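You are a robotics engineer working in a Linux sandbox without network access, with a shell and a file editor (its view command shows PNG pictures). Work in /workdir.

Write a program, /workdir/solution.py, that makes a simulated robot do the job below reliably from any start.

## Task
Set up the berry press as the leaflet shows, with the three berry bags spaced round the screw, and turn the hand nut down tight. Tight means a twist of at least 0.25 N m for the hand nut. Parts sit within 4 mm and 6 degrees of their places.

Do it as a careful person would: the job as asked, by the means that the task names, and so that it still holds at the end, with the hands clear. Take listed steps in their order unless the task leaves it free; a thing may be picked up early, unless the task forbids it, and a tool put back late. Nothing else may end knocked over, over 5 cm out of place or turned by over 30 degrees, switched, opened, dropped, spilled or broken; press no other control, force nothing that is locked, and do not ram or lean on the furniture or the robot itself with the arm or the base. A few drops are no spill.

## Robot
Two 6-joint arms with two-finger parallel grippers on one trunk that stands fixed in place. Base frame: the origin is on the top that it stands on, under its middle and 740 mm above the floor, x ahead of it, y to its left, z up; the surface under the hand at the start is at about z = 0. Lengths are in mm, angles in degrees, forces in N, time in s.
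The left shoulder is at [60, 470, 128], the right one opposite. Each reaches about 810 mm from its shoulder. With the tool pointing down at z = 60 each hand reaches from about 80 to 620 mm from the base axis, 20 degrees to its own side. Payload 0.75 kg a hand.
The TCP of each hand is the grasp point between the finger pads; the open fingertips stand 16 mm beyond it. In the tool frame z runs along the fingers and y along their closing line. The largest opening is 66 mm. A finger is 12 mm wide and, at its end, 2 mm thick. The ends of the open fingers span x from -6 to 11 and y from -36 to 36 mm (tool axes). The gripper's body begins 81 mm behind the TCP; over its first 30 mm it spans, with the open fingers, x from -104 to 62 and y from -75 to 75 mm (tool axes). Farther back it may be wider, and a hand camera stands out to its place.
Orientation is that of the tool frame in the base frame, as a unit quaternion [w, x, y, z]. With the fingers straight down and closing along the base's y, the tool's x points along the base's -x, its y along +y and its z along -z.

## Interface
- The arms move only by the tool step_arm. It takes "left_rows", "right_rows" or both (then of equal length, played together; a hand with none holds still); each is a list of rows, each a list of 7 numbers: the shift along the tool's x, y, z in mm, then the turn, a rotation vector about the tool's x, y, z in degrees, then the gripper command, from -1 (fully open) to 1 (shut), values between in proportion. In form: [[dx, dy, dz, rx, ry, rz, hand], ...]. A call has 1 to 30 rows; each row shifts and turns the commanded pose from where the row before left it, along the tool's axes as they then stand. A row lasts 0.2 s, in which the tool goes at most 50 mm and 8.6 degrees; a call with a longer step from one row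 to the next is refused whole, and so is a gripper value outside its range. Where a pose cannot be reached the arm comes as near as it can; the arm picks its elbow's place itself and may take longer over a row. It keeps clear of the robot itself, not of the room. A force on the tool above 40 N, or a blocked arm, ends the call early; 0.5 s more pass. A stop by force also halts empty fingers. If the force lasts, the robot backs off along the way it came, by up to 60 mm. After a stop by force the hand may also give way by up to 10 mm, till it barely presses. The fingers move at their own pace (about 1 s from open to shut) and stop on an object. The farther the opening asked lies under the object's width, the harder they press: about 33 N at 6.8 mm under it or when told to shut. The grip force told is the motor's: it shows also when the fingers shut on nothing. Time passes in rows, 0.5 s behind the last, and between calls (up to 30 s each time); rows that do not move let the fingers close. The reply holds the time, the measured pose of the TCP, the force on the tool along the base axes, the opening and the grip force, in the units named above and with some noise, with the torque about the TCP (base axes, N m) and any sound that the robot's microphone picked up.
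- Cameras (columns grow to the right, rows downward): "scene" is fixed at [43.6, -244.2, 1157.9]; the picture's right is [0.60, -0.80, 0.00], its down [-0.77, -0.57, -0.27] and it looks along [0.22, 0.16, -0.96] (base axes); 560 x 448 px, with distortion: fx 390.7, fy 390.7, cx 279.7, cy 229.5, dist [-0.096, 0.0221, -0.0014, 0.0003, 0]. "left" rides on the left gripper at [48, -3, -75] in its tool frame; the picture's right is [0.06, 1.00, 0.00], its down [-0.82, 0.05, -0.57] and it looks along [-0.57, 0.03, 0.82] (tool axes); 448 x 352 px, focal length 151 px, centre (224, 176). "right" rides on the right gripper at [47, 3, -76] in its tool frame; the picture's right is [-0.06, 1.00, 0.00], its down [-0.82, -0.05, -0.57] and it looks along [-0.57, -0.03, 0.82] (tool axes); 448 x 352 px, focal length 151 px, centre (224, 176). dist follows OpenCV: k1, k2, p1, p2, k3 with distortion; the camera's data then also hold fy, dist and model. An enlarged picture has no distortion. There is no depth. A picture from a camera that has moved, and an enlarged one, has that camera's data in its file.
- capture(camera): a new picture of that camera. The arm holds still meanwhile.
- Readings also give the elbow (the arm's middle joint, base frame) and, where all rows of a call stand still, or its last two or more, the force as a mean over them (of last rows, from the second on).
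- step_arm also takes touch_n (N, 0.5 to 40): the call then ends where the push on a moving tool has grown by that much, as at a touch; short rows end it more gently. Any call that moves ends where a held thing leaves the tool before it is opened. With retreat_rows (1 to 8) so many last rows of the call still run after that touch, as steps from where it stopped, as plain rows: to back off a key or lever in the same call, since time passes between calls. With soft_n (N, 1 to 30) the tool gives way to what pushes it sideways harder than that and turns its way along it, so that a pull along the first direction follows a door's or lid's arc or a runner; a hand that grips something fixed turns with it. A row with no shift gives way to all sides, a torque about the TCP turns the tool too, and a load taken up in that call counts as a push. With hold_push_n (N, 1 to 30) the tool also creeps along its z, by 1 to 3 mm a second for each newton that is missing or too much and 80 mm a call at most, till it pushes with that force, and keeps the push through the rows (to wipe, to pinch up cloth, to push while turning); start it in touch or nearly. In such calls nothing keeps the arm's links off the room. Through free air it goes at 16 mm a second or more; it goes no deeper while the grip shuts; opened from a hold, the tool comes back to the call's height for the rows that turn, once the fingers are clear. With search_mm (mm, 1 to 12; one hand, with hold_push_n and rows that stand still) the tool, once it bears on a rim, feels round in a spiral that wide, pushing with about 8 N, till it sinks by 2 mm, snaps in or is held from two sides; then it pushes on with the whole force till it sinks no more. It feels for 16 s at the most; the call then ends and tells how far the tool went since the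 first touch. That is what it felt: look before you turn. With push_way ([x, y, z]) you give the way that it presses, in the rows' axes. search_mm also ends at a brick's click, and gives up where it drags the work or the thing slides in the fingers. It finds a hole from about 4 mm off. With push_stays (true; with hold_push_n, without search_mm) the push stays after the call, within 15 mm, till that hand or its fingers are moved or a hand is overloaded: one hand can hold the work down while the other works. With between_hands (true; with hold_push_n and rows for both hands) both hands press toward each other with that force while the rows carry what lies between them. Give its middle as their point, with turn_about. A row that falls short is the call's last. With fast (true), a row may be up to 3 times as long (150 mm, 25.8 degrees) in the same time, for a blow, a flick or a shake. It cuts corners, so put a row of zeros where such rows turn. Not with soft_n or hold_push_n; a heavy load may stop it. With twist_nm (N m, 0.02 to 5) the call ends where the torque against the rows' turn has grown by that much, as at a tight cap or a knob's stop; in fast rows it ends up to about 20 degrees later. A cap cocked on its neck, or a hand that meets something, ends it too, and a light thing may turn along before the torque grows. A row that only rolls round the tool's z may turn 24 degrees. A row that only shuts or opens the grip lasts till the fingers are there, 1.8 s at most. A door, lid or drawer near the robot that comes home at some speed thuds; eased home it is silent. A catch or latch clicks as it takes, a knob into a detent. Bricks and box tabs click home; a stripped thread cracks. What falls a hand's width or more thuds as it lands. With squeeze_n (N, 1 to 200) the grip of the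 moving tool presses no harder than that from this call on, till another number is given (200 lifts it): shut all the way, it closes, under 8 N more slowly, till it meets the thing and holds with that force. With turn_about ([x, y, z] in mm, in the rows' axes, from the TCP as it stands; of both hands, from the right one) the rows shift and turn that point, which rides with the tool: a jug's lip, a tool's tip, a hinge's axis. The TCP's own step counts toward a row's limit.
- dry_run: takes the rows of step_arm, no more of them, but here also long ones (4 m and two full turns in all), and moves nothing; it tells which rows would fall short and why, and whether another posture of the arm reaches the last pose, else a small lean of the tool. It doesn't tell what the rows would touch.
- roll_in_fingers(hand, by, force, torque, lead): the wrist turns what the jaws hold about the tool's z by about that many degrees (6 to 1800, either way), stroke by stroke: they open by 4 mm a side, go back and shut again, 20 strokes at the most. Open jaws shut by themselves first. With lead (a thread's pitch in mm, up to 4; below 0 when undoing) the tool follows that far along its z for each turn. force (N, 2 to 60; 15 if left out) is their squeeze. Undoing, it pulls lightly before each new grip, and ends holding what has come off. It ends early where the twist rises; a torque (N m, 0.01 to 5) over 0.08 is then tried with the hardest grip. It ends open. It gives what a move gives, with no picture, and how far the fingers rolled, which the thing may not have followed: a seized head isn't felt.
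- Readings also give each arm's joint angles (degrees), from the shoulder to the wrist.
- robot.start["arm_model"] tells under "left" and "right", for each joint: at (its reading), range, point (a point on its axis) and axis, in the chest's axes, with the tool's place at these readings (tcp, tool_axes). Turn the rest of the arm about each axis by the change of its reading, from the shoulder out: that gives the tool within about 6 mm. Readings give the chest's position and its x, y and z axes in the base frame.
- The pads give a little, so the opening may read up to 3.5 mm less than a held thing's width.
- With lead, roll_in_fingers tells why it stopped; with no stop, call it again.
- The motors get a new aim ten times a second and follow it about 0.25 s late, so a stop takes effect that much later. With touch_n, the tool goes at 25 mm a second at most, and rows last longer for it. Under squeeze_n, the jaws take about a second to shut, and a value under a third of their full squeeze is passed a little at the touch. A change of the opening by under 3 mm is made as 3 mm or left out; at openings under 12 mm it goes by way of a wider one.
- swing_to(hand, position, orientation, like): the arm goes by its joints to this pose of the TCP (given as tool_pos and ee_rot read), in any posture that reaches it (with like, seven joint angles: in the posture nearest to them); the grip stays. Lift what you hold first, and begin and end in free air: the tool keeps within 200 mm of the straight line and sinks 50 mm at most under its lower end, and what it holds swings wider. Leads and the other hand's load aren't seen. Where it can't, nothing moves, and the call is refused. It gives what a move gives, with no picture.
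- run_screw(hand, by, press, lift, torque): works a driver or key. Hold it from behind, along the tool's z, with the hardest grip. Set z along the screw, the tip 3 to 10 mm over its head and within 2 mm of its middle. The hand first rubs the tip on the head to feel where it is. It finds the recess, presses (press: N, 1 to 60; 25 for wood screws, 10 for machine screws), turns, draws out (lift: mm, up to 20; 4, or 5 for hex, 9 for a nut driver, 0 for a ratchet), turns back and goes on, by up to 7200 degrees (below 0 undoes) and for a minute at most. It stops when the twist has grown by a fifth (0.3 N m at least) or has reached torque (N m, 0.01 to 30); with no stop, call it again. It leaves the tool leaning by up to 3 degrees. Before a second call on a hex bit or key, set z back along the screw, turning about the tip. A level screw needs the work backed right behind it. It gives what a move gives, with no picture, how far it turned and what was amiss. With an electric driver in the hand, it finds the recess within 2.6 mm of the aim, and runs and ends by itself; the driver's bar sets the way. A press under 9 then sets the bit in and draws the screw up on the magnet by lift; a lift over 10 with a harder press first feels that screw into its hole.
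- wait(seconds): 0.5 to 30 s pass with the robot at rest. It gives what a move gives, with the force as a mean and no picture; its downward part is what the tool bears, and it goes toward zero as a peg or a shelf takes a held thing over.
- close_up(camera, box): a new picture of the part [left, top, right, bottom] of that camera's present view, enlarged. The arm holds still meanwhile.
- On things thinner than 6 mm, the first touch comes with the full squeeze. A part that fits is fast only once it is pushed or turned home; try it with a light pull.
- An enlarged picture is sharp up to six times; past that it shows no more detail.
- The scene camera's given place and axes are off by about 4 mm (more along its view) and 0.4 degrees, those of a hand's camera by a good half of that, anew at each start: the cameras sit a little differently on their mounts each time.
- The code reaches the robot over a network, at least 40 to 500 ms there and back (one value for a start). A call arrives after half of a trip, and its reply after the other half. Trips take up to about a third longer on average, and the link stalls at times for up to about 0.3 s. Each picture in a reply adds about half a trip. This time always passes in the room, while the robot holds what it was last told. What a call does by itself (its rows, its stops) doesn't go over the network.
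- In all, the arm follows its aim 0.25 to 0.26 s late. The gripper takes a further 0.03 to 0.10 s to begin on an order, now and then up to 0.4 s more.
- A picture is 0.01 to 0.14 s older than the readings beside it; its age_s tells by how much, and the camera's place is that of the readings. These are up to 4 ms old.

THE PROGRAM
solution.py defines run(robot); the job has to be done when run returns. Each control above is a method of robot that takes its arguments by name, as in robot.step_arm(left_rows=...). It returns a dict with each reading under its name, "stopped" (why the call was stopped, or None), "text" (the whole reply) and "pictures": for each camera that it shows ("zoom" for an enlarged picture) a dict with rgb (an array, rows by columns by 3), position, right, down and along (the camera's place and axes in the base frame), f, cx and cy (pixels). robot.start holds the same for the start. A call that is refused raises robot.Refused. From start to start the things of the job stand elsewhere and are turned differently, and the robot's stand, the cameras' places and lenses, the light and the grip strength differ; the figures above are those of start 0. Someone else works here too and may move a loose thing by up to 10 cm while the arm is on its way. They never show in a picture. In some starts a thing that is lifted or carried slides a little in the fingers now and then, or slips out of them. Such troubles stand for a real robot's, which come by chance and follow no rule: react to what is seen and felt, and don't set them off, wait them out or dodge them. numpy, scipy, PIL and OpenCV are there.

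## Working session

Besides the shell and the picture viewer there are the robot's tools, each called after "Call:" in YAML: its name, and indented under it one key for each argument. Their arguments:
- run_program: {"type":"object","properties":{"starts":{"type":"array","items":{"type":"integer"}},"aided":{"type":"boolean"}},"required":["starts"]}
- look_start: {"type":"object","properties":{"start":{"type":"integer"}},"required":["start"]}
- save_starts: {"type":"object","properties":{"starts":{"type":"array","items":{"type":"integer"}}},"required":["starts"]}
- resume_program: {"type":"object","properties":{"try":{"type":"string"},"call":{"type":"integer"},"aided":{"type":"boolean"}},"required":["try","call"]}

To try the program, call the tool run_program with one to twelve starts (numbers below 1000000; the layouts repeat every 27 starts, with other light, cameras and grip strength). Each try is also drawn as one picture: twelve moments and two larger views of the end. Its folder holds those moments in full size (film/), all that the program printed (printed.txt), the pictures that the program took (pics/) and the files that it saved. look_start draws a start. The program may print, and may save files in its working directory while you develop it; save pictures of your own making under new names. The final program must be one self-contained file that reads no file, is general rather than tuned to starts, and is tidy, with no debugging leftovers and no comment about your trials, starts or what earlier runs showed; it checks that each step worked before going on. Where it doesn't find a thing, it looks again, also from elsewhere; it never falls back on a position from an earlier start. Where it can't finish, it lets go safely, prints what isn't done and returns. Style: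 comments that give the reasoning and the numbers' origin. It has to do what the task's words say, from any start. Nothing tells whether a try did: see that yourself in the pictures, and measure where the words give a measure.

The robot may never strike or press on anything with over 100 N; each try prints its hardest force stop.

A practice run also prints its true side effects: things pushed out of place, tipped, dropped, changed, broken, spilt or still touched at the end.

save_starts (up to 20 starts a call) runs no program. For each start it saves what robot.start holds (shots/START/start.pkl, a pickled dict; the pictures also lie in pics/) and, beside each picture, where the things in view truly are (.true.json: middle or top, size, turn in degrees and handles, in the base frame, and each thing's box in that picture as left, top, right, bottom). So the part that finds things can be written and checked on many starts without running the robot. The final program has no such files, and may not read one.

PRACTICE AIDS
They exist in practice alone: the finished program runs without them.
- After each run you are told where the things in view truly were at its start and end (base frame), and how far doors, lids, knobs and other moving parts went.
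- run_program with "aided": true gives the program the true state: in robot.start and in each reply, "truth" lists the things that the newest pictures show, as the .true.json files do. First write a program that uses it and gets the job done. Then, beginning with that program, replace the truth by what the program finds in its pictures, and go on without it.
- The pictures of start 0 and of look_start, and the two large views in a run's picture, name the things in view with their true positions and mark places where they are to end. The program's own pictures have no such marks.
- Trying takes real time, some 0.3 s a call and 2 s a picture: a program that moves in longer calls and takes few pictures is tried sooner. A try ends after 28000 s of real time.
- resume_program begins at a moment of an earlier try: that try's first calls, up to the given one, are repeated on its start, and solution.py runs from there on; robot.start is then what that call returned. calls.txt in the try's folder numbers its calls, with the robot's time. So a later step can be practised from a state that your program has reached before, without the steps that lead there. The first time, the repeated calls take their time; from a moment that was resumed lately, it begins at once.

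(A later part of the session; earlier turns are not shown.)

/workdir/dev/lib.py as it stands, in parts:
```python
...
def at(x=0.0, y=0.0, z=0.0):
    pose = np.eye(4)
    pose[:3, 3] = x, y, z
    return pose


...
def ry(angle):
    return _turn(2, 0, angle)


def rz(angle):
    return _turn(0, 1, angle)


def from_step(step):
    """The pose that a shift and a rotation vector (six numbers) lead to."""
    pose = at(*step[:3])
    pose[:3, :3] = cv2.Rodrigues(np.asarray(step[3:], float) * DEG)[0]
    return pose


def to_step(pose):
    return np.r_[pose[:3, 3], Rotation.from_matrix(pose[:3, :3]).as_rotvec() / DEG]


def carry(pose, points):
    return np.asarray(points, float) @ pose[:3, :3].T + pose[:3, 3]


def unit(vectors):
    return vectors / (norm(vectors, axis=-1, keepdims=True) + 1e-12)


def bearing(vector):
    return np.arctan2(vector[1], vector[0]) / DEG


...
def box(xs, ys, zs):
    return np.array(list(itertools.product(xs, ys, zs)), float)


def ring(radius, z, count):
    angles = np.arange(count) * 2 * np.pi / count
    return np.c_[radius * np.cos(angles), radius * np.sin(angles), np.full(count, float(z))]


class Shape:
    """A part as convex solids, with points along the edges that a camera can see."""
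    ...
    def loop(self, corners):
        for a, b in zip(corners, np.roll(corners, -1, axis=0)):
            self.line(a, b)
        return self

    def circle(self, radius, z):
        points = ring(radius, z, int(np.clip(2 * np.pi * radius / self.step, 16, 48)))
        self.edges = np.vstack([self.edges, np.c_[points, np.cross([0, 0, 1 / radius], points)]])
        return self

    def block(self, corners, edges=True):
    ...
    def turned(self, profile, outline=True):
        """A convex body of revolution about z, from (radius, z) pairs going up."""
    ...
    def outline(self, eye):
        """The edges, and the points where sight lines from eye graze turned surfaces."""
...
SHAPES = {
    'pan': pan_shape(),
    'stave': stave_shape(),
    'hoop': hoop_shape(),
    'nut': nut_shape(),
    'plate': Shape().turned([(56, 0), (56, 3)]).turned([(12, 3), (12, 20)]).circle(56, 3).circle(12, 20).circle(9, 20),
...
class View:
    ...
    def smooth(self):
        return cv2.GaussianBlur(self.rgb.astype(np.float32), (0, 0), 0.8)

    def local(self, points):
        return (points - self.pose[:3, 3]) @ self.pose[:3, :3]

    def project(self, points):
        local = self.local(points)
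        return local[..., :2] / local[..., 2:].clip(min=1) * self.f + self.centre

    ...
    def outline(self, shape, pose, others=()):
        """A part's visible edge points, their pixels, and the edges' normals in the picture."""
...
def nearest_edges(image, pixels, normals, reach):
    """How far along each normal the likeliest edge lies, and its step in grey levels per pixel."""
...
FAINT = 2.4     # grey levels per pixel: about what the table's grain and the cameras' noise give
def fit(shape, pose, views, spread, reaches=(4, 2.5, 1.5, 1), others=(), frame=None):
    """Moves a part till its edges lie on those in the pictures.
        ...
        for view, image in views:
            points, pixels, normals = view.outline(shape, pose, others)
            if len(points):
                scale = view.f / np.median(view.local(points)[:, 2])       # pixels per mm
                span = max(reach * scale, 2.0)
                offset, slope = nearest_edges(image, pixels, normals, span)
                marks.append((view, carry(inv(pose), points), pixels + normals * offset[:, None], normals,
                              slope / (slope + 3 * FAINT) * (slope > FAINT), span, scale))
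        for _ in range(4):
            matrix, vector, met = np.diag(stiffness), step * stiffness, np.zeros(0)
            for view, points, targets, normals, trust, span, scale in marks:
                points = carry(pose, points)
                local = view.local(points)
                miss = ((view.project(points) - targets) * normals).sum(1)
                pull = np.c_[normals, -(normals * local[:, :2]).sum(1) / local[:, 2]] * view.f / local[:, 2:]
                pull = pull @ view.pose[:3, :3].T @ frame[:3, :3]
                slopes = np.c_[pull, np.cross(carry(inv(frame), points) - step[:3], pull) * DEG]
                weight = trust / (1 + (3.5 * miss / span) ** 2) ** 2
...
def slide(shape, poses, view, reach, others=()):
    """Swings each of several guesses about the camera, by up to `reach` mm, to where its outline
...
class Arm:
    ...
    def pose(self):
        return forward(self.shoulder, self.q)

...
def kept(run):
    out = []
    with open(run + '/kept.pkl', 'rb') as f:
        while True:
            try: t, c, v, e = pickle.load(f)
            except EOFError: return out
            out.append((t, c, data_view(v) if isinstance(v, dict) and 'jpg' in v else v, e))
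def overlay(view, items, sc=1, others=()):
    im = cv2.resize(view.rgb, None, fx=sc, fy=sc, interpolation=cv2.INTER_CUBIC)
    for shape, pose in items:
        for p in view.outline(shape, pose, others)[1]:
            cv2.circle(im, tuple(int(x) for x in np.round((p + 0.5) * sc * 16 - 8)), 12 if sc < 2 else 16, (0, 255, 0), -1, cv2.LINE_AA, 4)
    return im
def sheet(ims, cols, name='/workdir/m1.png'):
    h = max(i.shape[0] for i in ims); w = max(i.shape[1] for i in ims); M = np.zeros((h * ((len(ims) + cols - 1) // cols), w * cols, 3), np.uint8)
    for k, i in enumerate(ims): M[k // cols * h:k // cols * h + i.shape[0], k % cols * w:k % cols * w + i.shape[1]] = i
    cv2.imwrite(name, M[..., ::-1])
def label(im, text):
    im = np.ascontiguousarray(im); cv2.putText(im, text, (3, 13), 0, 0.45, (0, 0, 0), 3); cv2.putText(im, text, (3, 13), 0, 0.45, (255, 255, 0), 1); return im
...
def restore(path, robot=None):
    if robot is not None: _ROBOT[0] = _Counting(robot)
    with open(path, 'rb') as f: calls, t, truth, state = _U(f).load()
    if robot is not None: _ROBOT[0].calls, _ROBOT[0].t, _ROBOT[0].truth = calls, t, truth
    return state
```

View /workdir/m1.png

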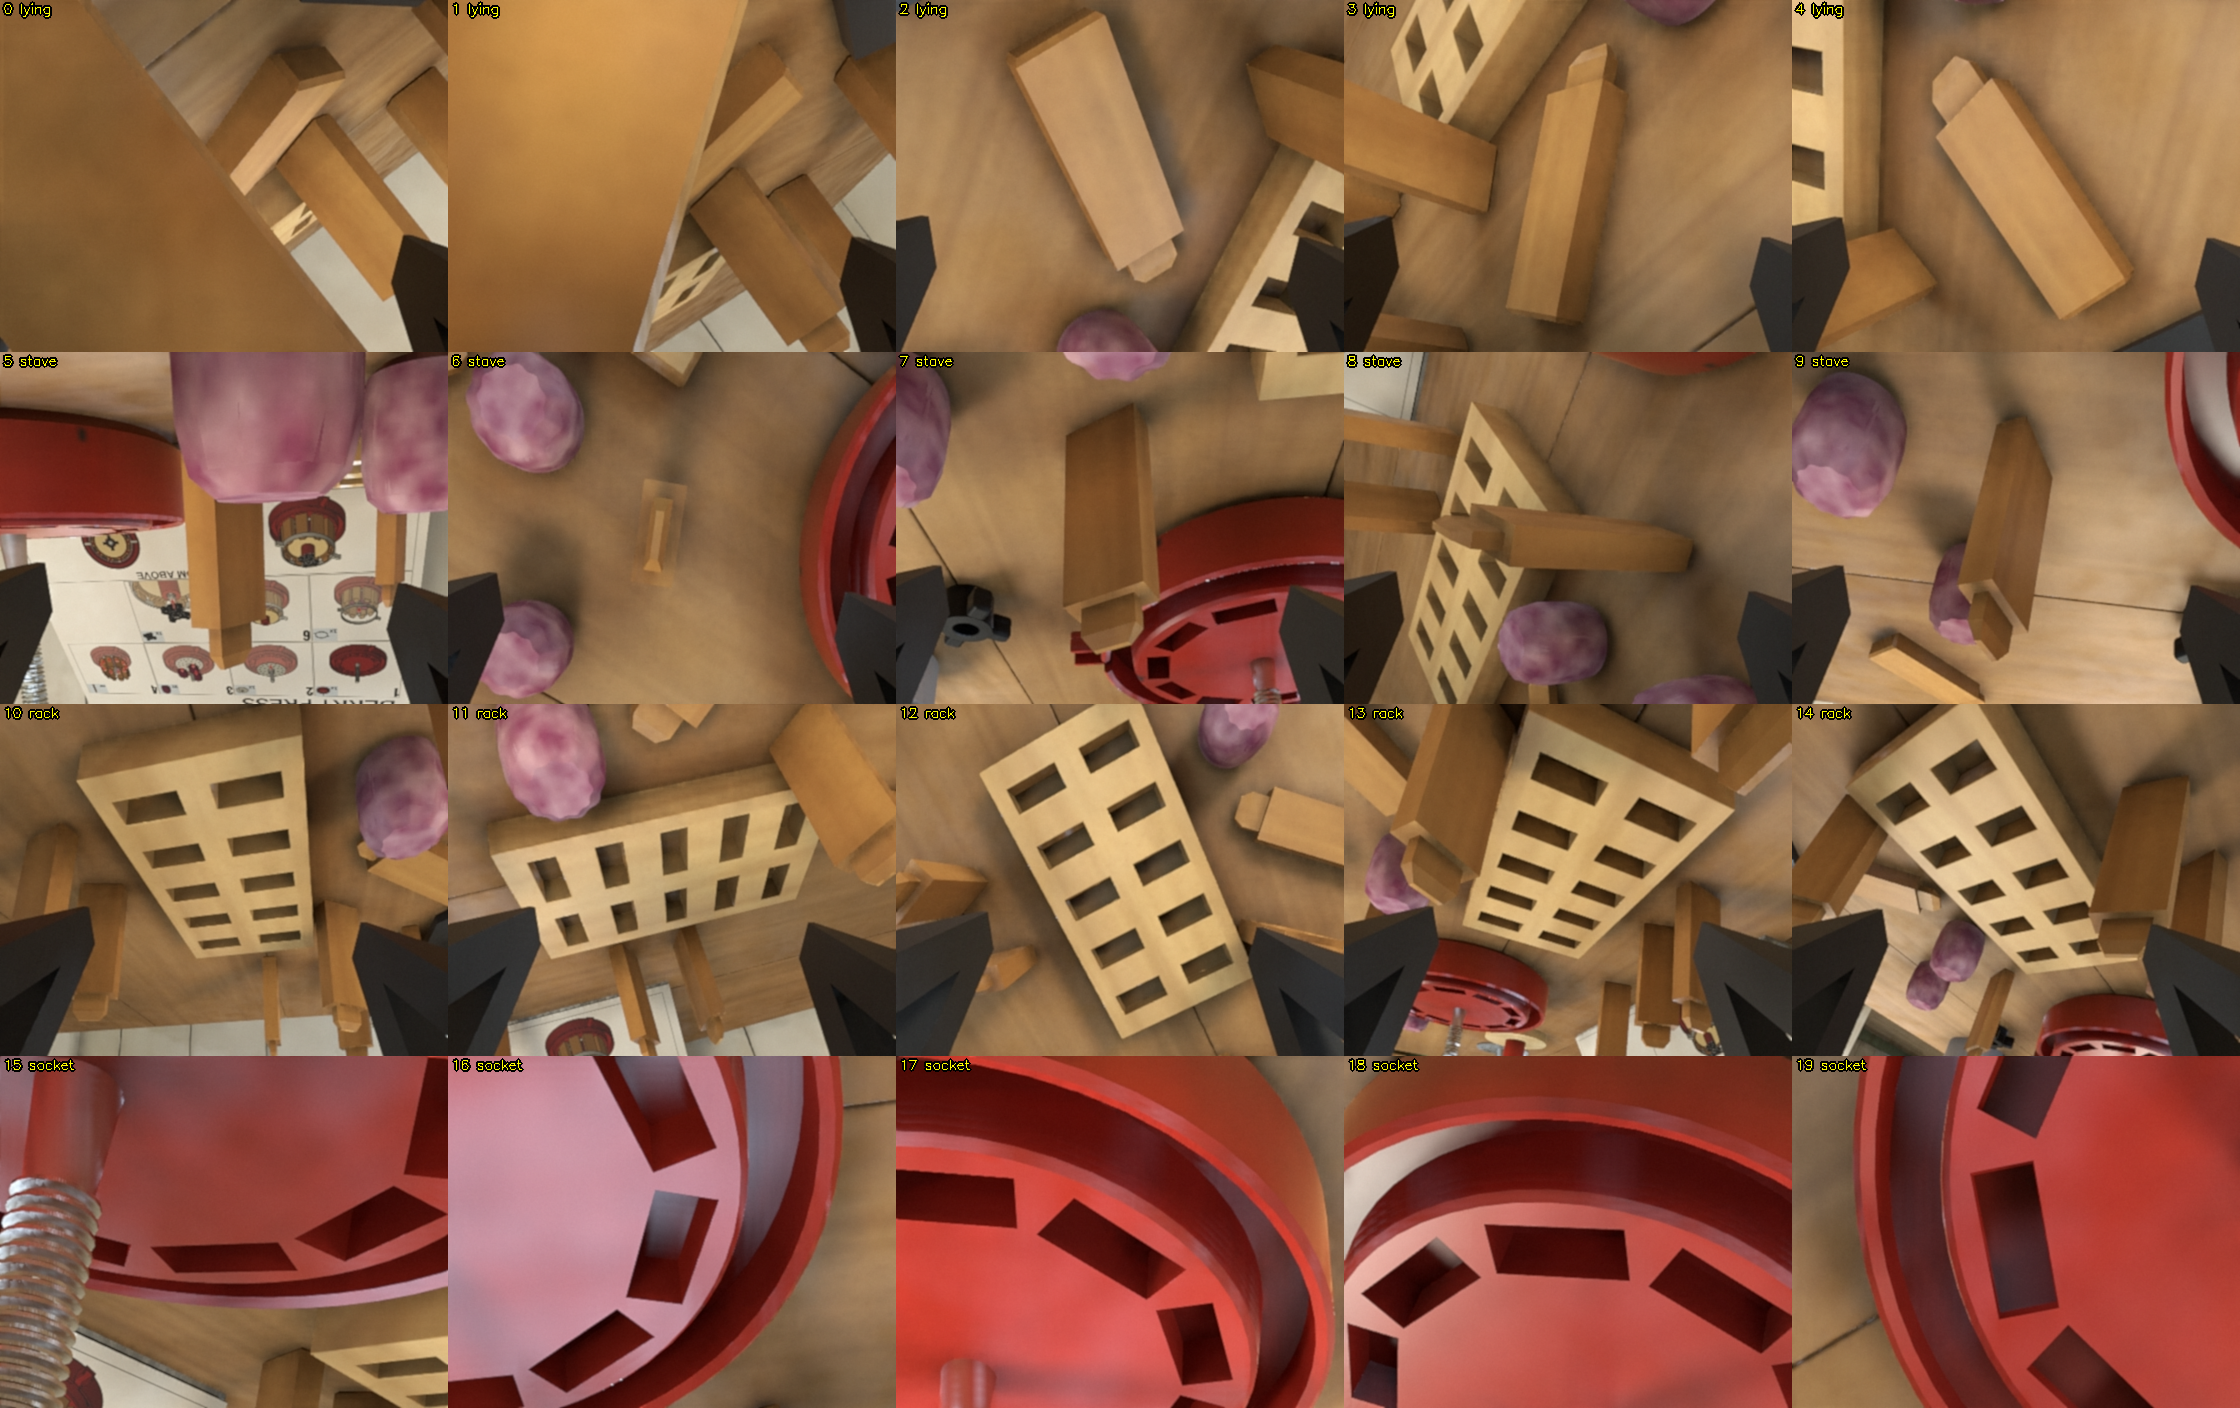

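```bash
cd /workdir/dev; cat > geo.py <<'E'
from lib import *
def views(tag):
    return [v for r in('017','018','019') for t,c,v,e in kept(f'../runs/{r}_start8') if t==tag]
def fitg(make,p0,pose,V,free,reaches=(3,2,1.5,1,0.8,0.6),others=()):
    names=list(p0); x=np.r_[[p0[k] for k in names],np.zeros(6+6*len(V))]; n=len(names); x0=x.copy()
    sp=np.r_[[3]*n,free,([.4]*3+[.1]*3)*len(V)]
    shp=lambda x: make(**dict(zip(names,x[:n])))
    P=lambda x,i: V[i].pose@from_step(x[n+6+6*i:n+12+6*i])@inv(V[i].pose)@at(*pose[:3,3])@from_step(x[n:n+6])@at(*-pose[:3,3])@pose
    for reach in reaches:
        s=shp(x); M=[]
        for i,v in enumerate(V):
            p=P(x,i); e=s.outline(carry(inv(p),v.pose[:3,3])); allp=carry(p,e[:,:3]); pts,px,nr=v.outline(s,p,others)
            idx=norm(pts[:,None]-allp,axis=2).argmin(1); sc=v.f/np.median(v.local(pts)[:,2]); off,sl=nearest_edges(v.smooth(),px,nr,max(2,reach*sc))
            M.append((idx,px+nr*off[:,None],nr,np.sqrt(sl/(sl+7)*(sl>FAINT)),len(e),reach*sc))
        def res(x,cache={}):
            k=x[:n].tobytes()
            if k not in cache: cache[k]=shp(x)
            s=cache[k]; out=[]
            for i,(v,(idx,t,nr,w,ne,span)) in enumerate(zip(V,M)):
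                p=P(x,i); e=s.outline(carry(inv(p),v.pose[:3,3]))
                m=((v.project(carry(p,e[idx.clip(max=len(e)-1),:3]))-t)*nr).sum(1); out.append(w*m/np.sqrt(1+(3*m/max(span,2))**2))
            return np.r_[np.concatenate(out)*2,(x-x0)/sp]
        J=np.array([(res(x+np.eye(len(x))[k]*1e-5)-res(x))/1e-5 for k in range(len(x))]).T
        for _ in range(3): x=x-np.linalg.lstsq(J,res(x),rcond=None)[0]
    sd=np.sqrt(np.diag(inv(J.T@J)))
    print({k:'%.2f(%.2f)'%(a,b) for k,a,b in zip(names,x,sd)},to_step(P(x,0))[:3],x[n:n+6])
    return [overlay(v,[(shp(x),P(x,i))],1,others) for i,v in enumerate(V)]
FLAT=[9,9,.01,.01,.01,9]
if __name__=='__main__':
    ims=[]
    def ram(R,h,r,H,b): return Shape().turned([(R,0),(R,h)]).turned([(r,h),(r,H)]).circle(R,0).circle(R,h).circle(r,h).circle(r,H).circle(b,H)
    V=views('ram'); p=slide(ram(55,16,18,56,9),[at(416,-176)],V[1],15)[0]
    ims+=fitg(ram,dict(R=55,h=16,r=18,H=56,b=8.5),at(*p[:2,3]),V,FLAT)[:3]
    def plate(R,h,r,H,b): return Shape().turned([(R,0),(R,h)],False).turned([(r,h),(r,H)]).circle(R,h).circle(r,h).circle(r,H).circle(b,H)
    V=views('plate'); p=slide(plate(56,2,12,20,8.5),[at(427,-336)],V[2],15)[0]
    ims+=fitg(plate,dict(R=56,h=2,r=12,H=20,b=8.5),at(*p[:2,3]),V,FLAT)[:3]
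    def hoop(R,r,h,L,w,l0,l1):
        s=Shape(6).circle(R,h).circle(r,h).circle(R,0).circle(r,0); wall=np.vstack([carry(rz(side*9),box((r+.5,R+.3),(0,),(0,h))) for side in(-1,1)])
        for k in range(20): s.block(carry(rz(18*k),wall),edges=False)
        s.step=3
        return s.block(box((R,L),(-w,w),(l0,l1))).block(box((-L,-R),(-w,w),(l0,l1)))
    V=views('hoop'); p=slide(hoop(76,72,16,98,3,0,16),[at(133,-267)@rz(30)],V[1],15)[0]
    ims+=fitg(hoop,dict(R=76,r=71.5,h=16,L=98,w=3,l0=0,l1=16),at(*p[:2,3])@rz(30),V,FLAT)[:3]
    sheet(ims,3)
E
python3 geo.py
```

```text
{'R': '56.28(0.05)', 'h': '15.84(0.08)', 'r': '18.88(0.03)', 'H': '55.81(0.10)', 'b': '5.07(0.28)'} [ 415.27 -176.03   -0.31] [ 1.03  0.44 -0.    0.   -0.   -0.01]
{'R': '59.54(0.18)', 'h': '0.08(0.60)', 'r': '12.52(0.05)', 'H': '19.30(0.50)', 'b': '8.64(0.04)'} [ 425.84 -334.02   -0.21] [-0.13 -0.35 -0.    0.   -0.   -0.  ]
{'R': '76.31(0.07)', 'r': '72.02(0.08)', 'h': '15.75(0.09)', 'L': '97.64(0.11)', 'w': '2.99(0.05)', 'l0': '0.36(0.16)', 'l1': '15.75(0.10)'} [ 132.25 -266.08   -0.83] [-0.55 -0.17 -0.    0.    0.    0.25]
```

View /workdir/m1.png

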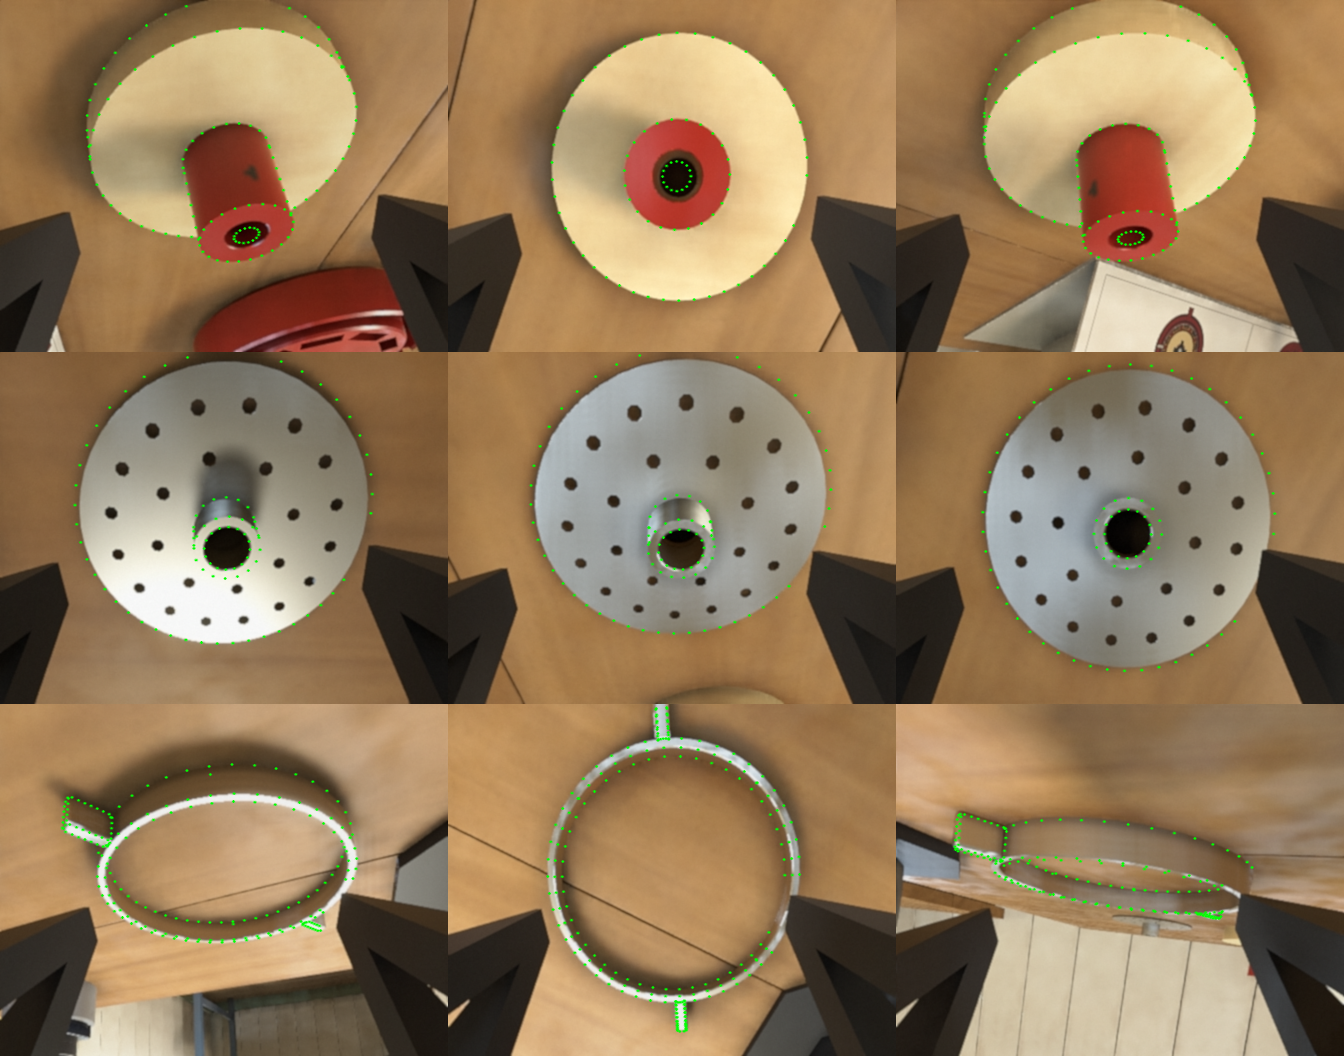

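```bash
cd /workdir/dev; python3 - <<'E'
s=open('geo.py').read()
s=s[:s.index("if __name__")]
s+='''
class Shape(Shape):
    def line(s,a,b):
        a,b=np.asarray(a,float),np.asarray(b,float); t=(np.arange(6)+1)/7
        s.edges=np.vstack([s.edges,np.c_[a+(b-a)*t[:,None],np.tile(unit(b-a),(6,1))]]); return s
    def circle(s,r,z):
        p=ring(r,z,36); s.edges=np.vstack([s.edges,np.c_[p,np.cross([0,0,1/r],p)]]); return s
    def turned(s,profile,outline=True):
        s.block(np.vstack([ring(r*1.005,z,20) for r,z in profile]),edges=False)
        for a,b in zip(np.array(profile[:-1],float),np.array(profile[1:],float)):
            for k in range(4 if outline else 0): s.flanks=np.vstack([s.flanks,np.r_[a+(b-a)*(k+.5)/4,unit(np.array([b[1]-a[1],a[0]-b[0]]))]])
        return s
'''
open('geo.py','w').write(s)
E
cat > geo2.py <<'E'
from geo import *
ims=[]
def ram(R,h,r,H,b): return Shape().turned([(R,0),(R,h)]).turned([(r,h),(r,H)]).circle(R,0).circle(R,h).circle(r,h).circle(r,H).circle(b,H)
fitg(ram,dict(R=56,h=16,r=19,H=56,b=9),at(415.3,-176),views('ram'),FLAT)
def plate(R,h,r,H,b): return Shape().turned([(R,-1),(R,h)],False).turned([(r,h),(r,H)]).circle(R,h).circle(r,h).circle(r,H).circle(b,H)
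ims+=fitg(plate,dict(R=56,h=2,r=12,H=20,b=8.5),at(425.8,-334),views('plate'),FLAT)[:2]
def nut(r,H,b,L,w,l0,l1):
    s=Shape().turned([(r,0),(r,H)]).circle(r,H).circle(r,0).circle(b,H)
    for k in range(4): s.block(carry(rz(90*k),box((r-1,L),(-w,w),(l0,l1))))
    return s
V=views('nut'); G=dict(r=16,H=24,b=8,L=29,w=5,l0=12,l1=24); p=slide(nut(**G),[at(104,73)@rz(a) for a in range(0,90,5)],V[0],15)[0]
ims+=fitg(nut,G,at(*p[:2,3])@rz(bearing(p[:,0])),V,FLAT,(4,3,3,2,1.5,1))
def bag(r0,r1,r2,r3,r4,H): return Shape().turned([(r0,0),(r1,8),(r2,25),(r3,42),(r4,H)]).circle(r4,H).circle(r0,0)
ims+=fitg(bag,dict(r0=14,r1=20,r2=21.5,r3=19,r4=12,H=50),at(239,-97),views('bag'),FLAT)[1:]
def stave(t,w,S,t1,w1,K,t2,w2,H,c,t0,w0):
    s=Shape().block(np.vstack([box((-t,t),(-w,w),(c,S)),box((-t0,t0),(-w0,w0),(0,))]))
    return s.block(np.vstack([box((-t1,t1),(-w1,w1),(S,K)),box((-t2,t2),(-w2,w2),(H,))]))
G=dict(t=7,w=16.5,S=90,t1=4,w1=10,K=102,t2=1.5,w2=6,H=108,c=3,t0=5.5,w0=15)
V=views('stave')[1:]; ims+=fitg(stave,G,at(206.5,195)@rz(113),V,FLAT)[1:4]
V=views('lying')[2:]
for yaw in (-42,):
    P=at(189,347.5,7)@rz(yaw)@ry(90)@at(z=-54); ims+=fitg(stave,G,P,V,[9,9,.3,.01,.01,9])
sheet([cv2.resize(i,None,fx=1.2,fy=1.2) for i in ims],4)
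E
python3 geo2.py
```

```text
{'R': '56.26(0.06)', 'h': '15.88(0.10)', 'r': '18.93(0.03)', 'H': '55.80(0.09)', 'b': '8.88(0.03)'} [ 415.27 -176.07   -0.3 ] [-0.08 -0.3  -0.    0.   -0.    0.  ]
{'R': '58.65(0.17)', 'h': '2.48(0.57)', 'r': '12.56(0.04)', 'H': '19.21(0.50)', 'b': '8.67(0.03)'} [ 425.9  -333.99    0.19] [-0.29  0.02 -0.   -0.   -0.    0.  ]
{'r': '16.07(0.04)', 'H': '23.61(0.07)', 'b': '8.22(0.03)', 'L': '28.40(0.05)', 'w': '5.42(0.02)', 'l0': '9.24(0.07)', 'l1': '22.37(0.07)'} [102.67  75.57  -0.1 ] [-0.91  0.56  0.    0.    0.    1.01]
{'r0': '14.60(0.28)', 'r1': '21.41(0.10)', 'r2': '21.84(0.08)', 'r3': '20.41(0.17)', 'r4': '12.64(0.04)', 'H': '48.95(0.19)'} [238.17 -96.54   0.04] [-0.77  0.44  0.    0.    0.    0.  ]
{'t': '7.09(0.04)', 'w': '16.58(0.05)', 'S': '89.71(0.22)', 't1': '3.06(0.03)', 'w1': '11.06(0.04)', 'K': '101.74(0.22)', 't2': '1.26(0.03)', 'w2': '7.10(0.05)', 'H': '107.84(0.22)', 'c': '1.13(0.34)', 't0': '6.64(0.17)', 'w0': '15.73(0.26)'} [205.63 195.78   0.18] [-1.29  0.95  0.   -0.   -0.    0.2 ]
{'t': '6.85(0.09)', 'w': '16.69(0.05)', 'S': '88.28(0.19)', 't1': '2.99(0.08)', 'w1': '11.19(0.05)', 'K': '100.76(0.24)', 't2': '-0.05(0.07)', 'w2': '5.84(0.08)', 'H': '107.29(0.22)', 'c': '0.11(0.07)', 't0': '4.74(0.18)', 'w0': '15.84(0.29)'} [149.31 382.69   6.79] [-0.09 -0.67  0.06 -0.   -0.    0.2 ]
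```

View /workdir/m1.png

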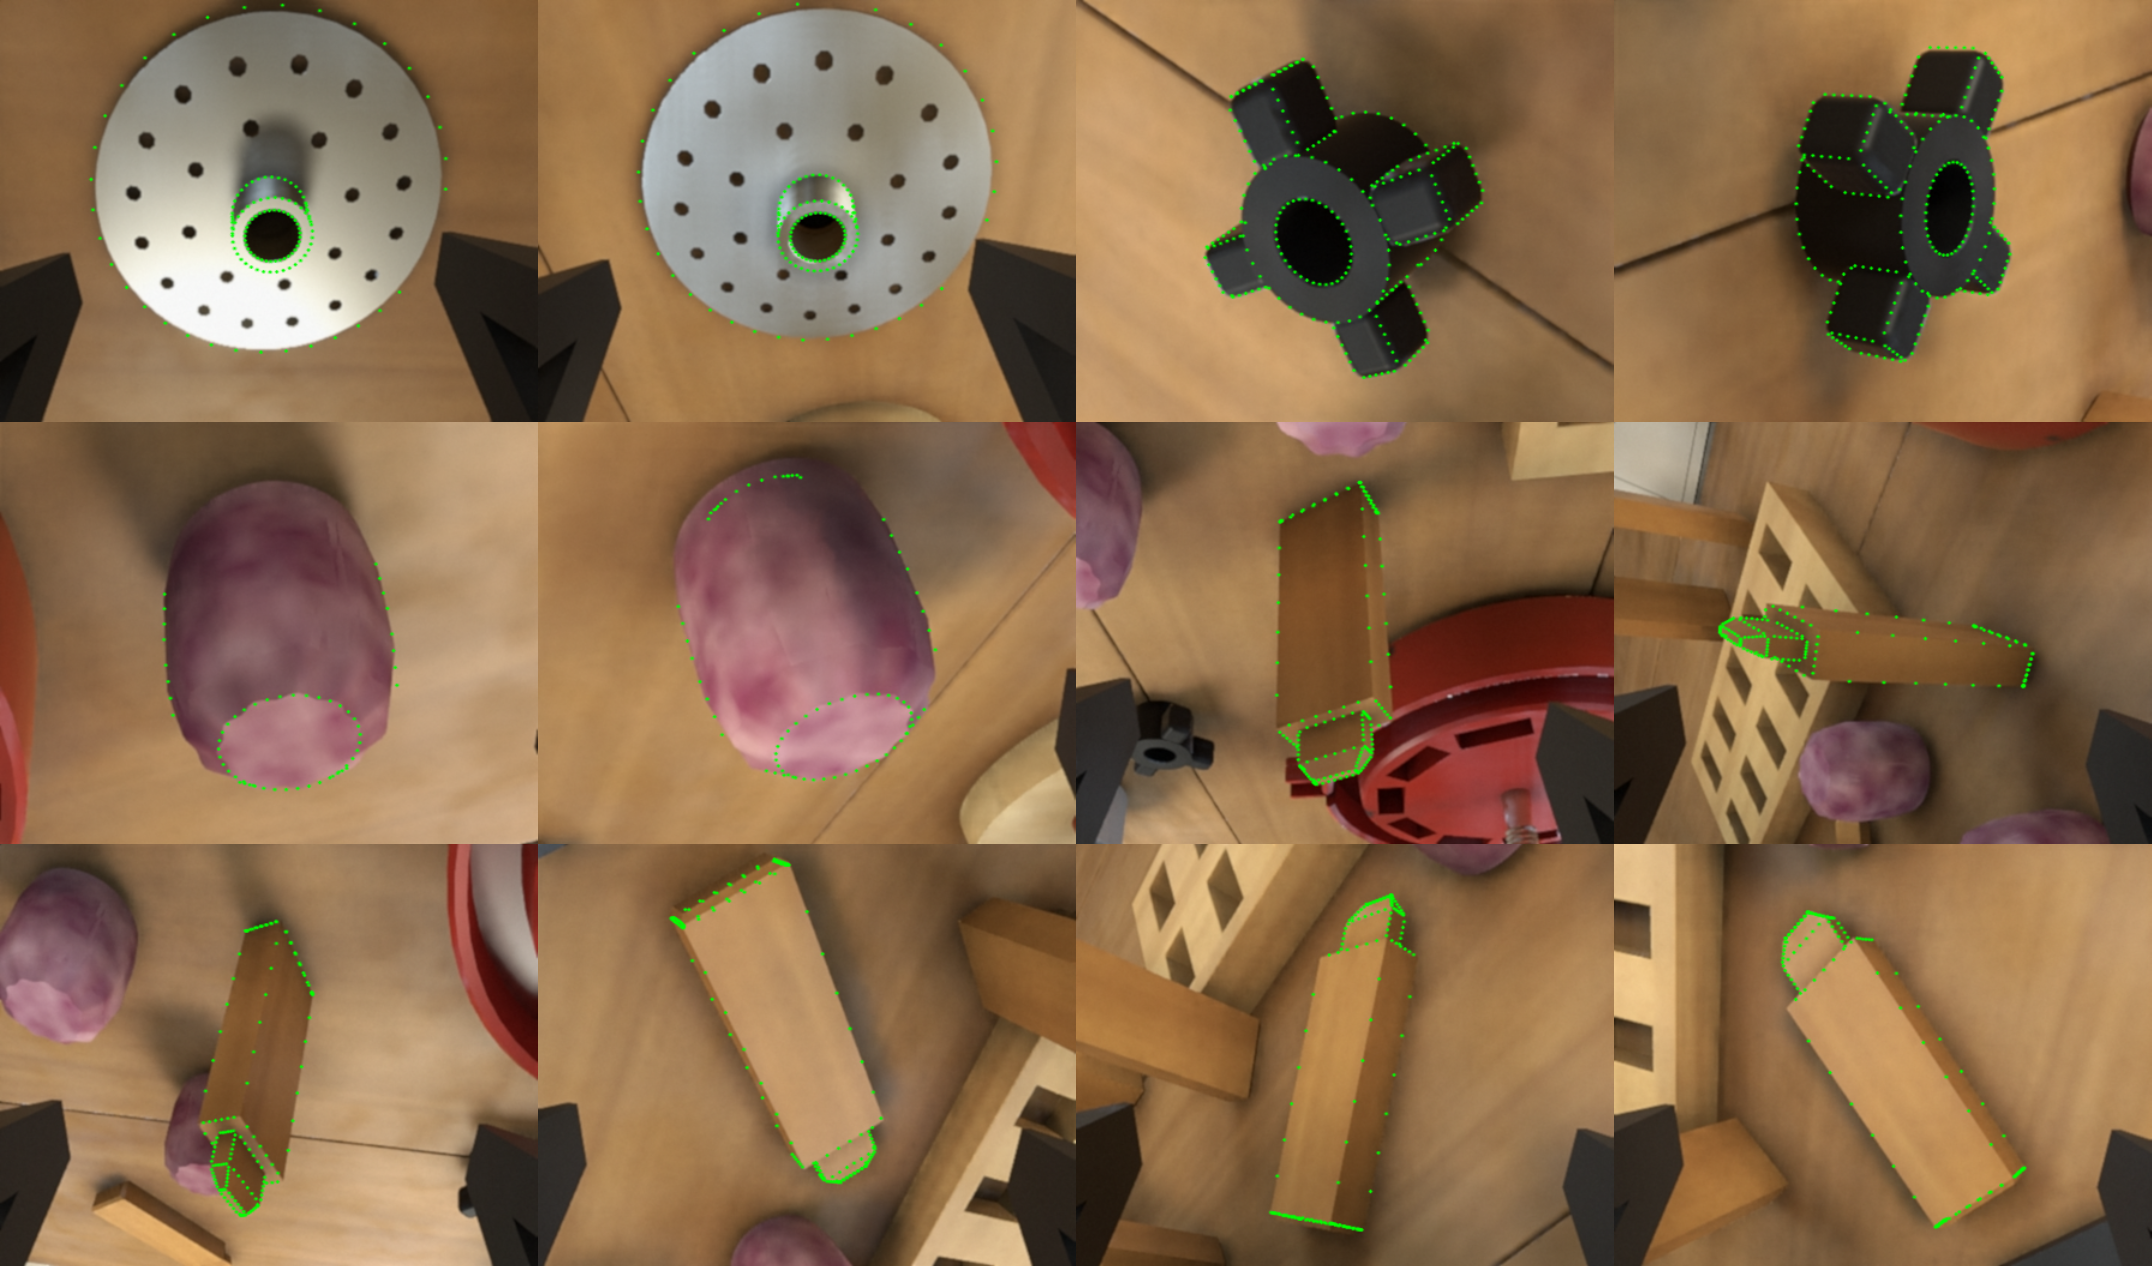

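```bash
cd /workdir/dev; python3 - <<'E'
s=open('geo.py').read()
s=s.replace("out.append(w*m/np.sqrt(1+(3*m/max(span,2))**2))","out.append(w*m)")
s=s.replace("        for _ in range(3): x=x-np.linalg.lstsq(J,res(x),rcond=None)[0]","""        for _ in range(4):
            r=res(x); W=1/(1+(r/(0.7*max(2,M[0][5])))**2); W[-len(x):]=1; x=x-np.linalg.lstsq(J*W[:,None],r*W,rcond=None)[0]""")
open('geo.py','w').write(s)
E
cat > geo3.py <<'E'
from geo import *
ims=[]
def plate(R,h,r,H,b): return Shape().turned([(R,-1),(R,h)],False).turned([(r,h),(r,H)]).circle(R,h).circle(r,h).circle(r,H).circle(b,H)
fitg(plate,dict(R=56,h=2,r=12,H=20,b=8.5),at(425.8,-334),views('plate'),FLAT)
def rack(L,W,H,p,d,a,b):
    s=Shape().block(box((-W,W),(-L,L),(0,H)))
    for i in range(-2,3):
        for j in(-1,1): s.loop(box((j*d-a,j*d+a),(i*p-b,i*p+b),(H,))[[0,1,3,2]])
    return s
G=dict(L=97,W=52,H=28,p=36,d=25,a=16.8,b=7.3); V=views('rack'); p=slide(rack(**G),[at(320,320)@rz(a) for a in (-4,-2,0,2,4)],V[2],15)[0]
ims+=fitg(rack,G,at(*p[:2,3])@rz(bearing(p[:,0])),V,FLAT,(5,4,3,2,1.5,1))[1:3]
arms,P,T=restore('../runs/017_start8/ck_cal.pkl')
for v in (views('socket')[1],views('socket')[4]):
    p=fit(SHAPES['pan'],P,[v],[2,2,2,.2,.2,.2],(2,1,1))[0]; im=cv2.resize((255*(v.rgb/255)**.6).astype(np.uint8),None,fx=2,fy=2)
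    for z,c in((26,(0,255,0)),(16,(0,255,255)),(46.1,(255,255,0))):
        for k in(-3,-2,-4):
            for u in v.project(carry(p@rz(36*k),box((59.9,74.36),(-16.75,16.75),(z,)))): cv2.circle(im,tuple(int(a) for a in u*2+.5),2,c,-1)
    ims.append(im)
v=views('lying')[0]; ims.append(cv2.resize(v.rgb[30:120,255:370],None,fx=7,fy=7,interpolation=cv2.INTER_CUBIC))
v=views('lying')[4]; ims.append(cv2.resize(v.rgb[240:330,240:355],None,fx=7,fy=7,interpolation=cv2.INTER_CUBIC))
sheet(ims[2:]+ims[:2],2)
E
python3 geo3.py
```

```text
{'R': '57.30(0.16)', 'h': '2.51(0.54)', 'r': '12.58(0.04)', 'H': '19.15(0.48)', 'b': '8.69(0.03)'} [ 425.72 -333.96   -0.15] [-0.44 -0.07 -0.    0.   -0.    0.  ]
{'L': '100.15(0.08)', 'W': '54.14(0.06)', 'H': '23.70(0.13)', 'p': '38.10(0.03)', 'd': '26.09(0.02)', 'a': '17.41(0.02)', 'b': '7.90(0.02)'} [317.12 321.52  -0.21] [ 0.19 -0.65  0.   -0.   -0.    0.06]
```

View /workdir/m1.png

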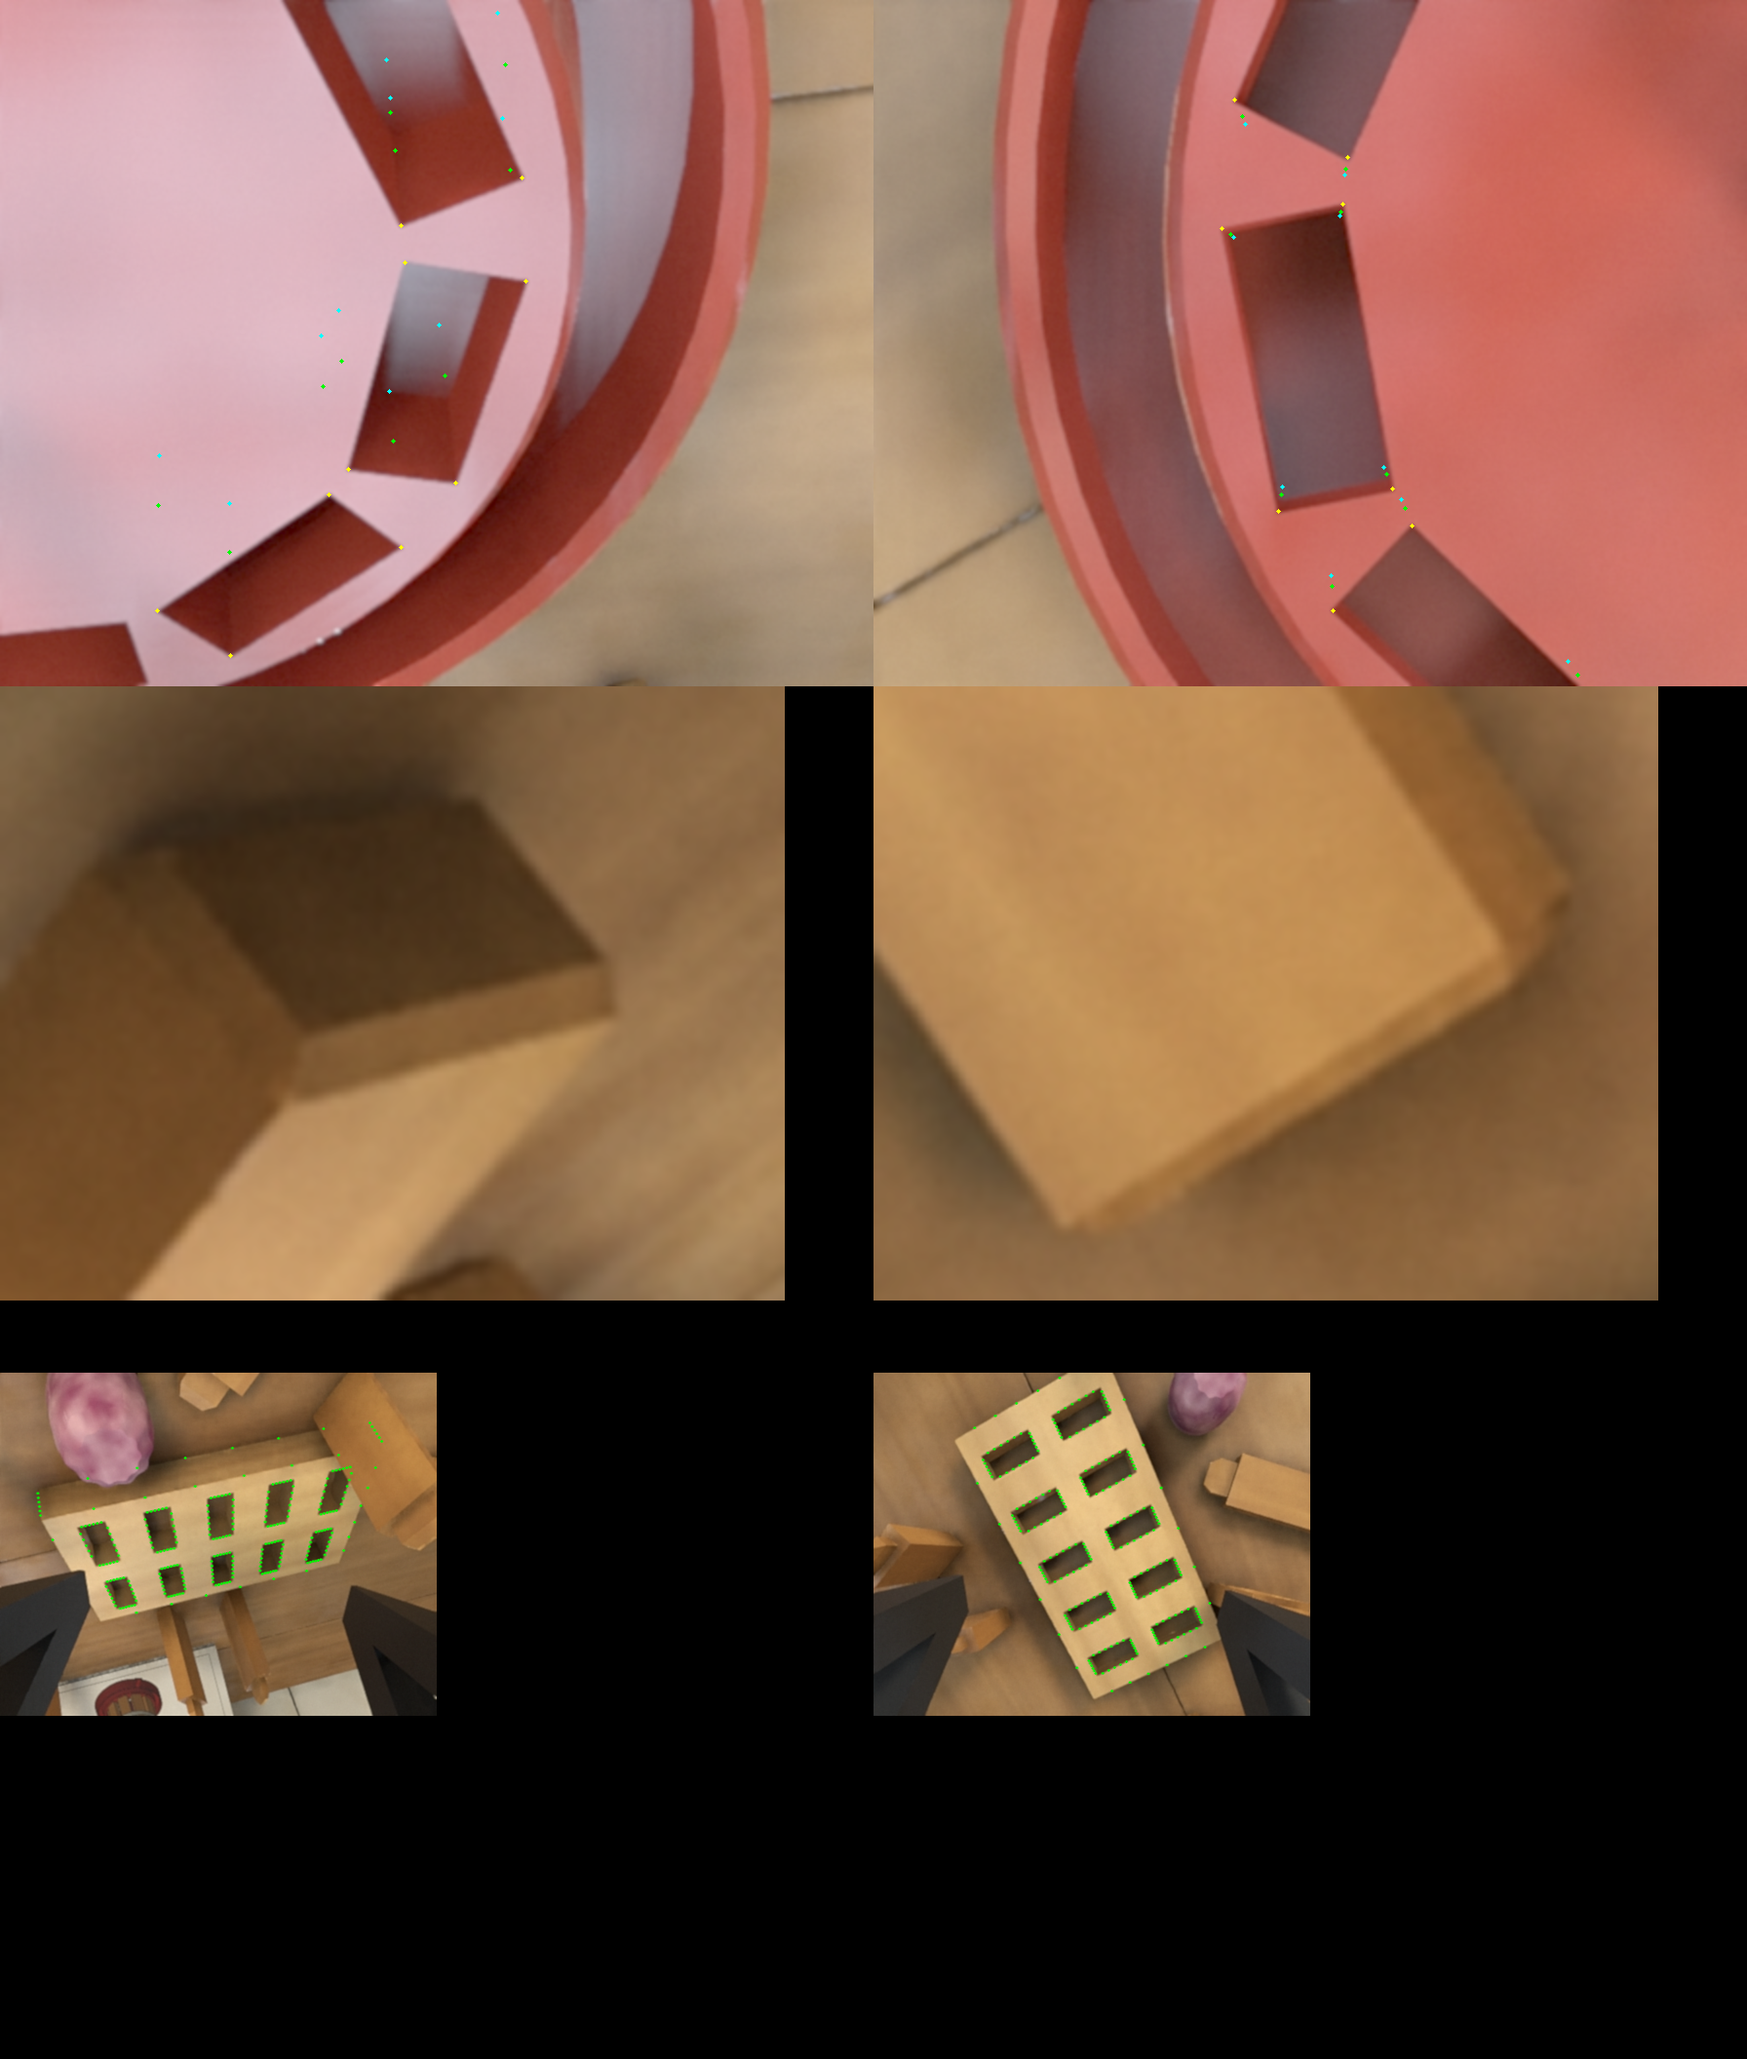

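```bash
cd /workdir
cd dev; python3 -c "
from lib import *
import json
for s in (0,8):
  T=kept(f'../runs/013_start{s}')[-1][3][2]; print({t['name']:t['size'] for t in T})
K=kept('../runs/013_start0'); V=[(e,v) for t,c,v,e in K if t=='survey']
sheet([label(cv2.resize(v.rgb,None,fx=.6,fy=.6,interpolation=cv2.INTER_AREA),'%d %s%d'%(i,e[0][0],e[1])) for i,(e,v) in enumerate(V)],6)"
```

```text
{'press pan': [208.0, 228.0, 170.0], 'drain plate': [114.0, 111.0, 20.0], 'berry bag': [43.0, 42.0, 50.0], 'stave': [14.0, 33.0, 108.0], 'hoop': [196.0, 152.0, 16.0], 'ram': [112.0, 109.0, 56.0]}
{'press pan': [208.0, 228.0, 170.0], 'drain plate': [114.0, 111.0, 20.0], 'berry bag': [43.0, 42.0, 50.0], 'stave': [14.0, 33.0, 108.0], 'hoop': [196.0, 152.0, 16.0]}
```

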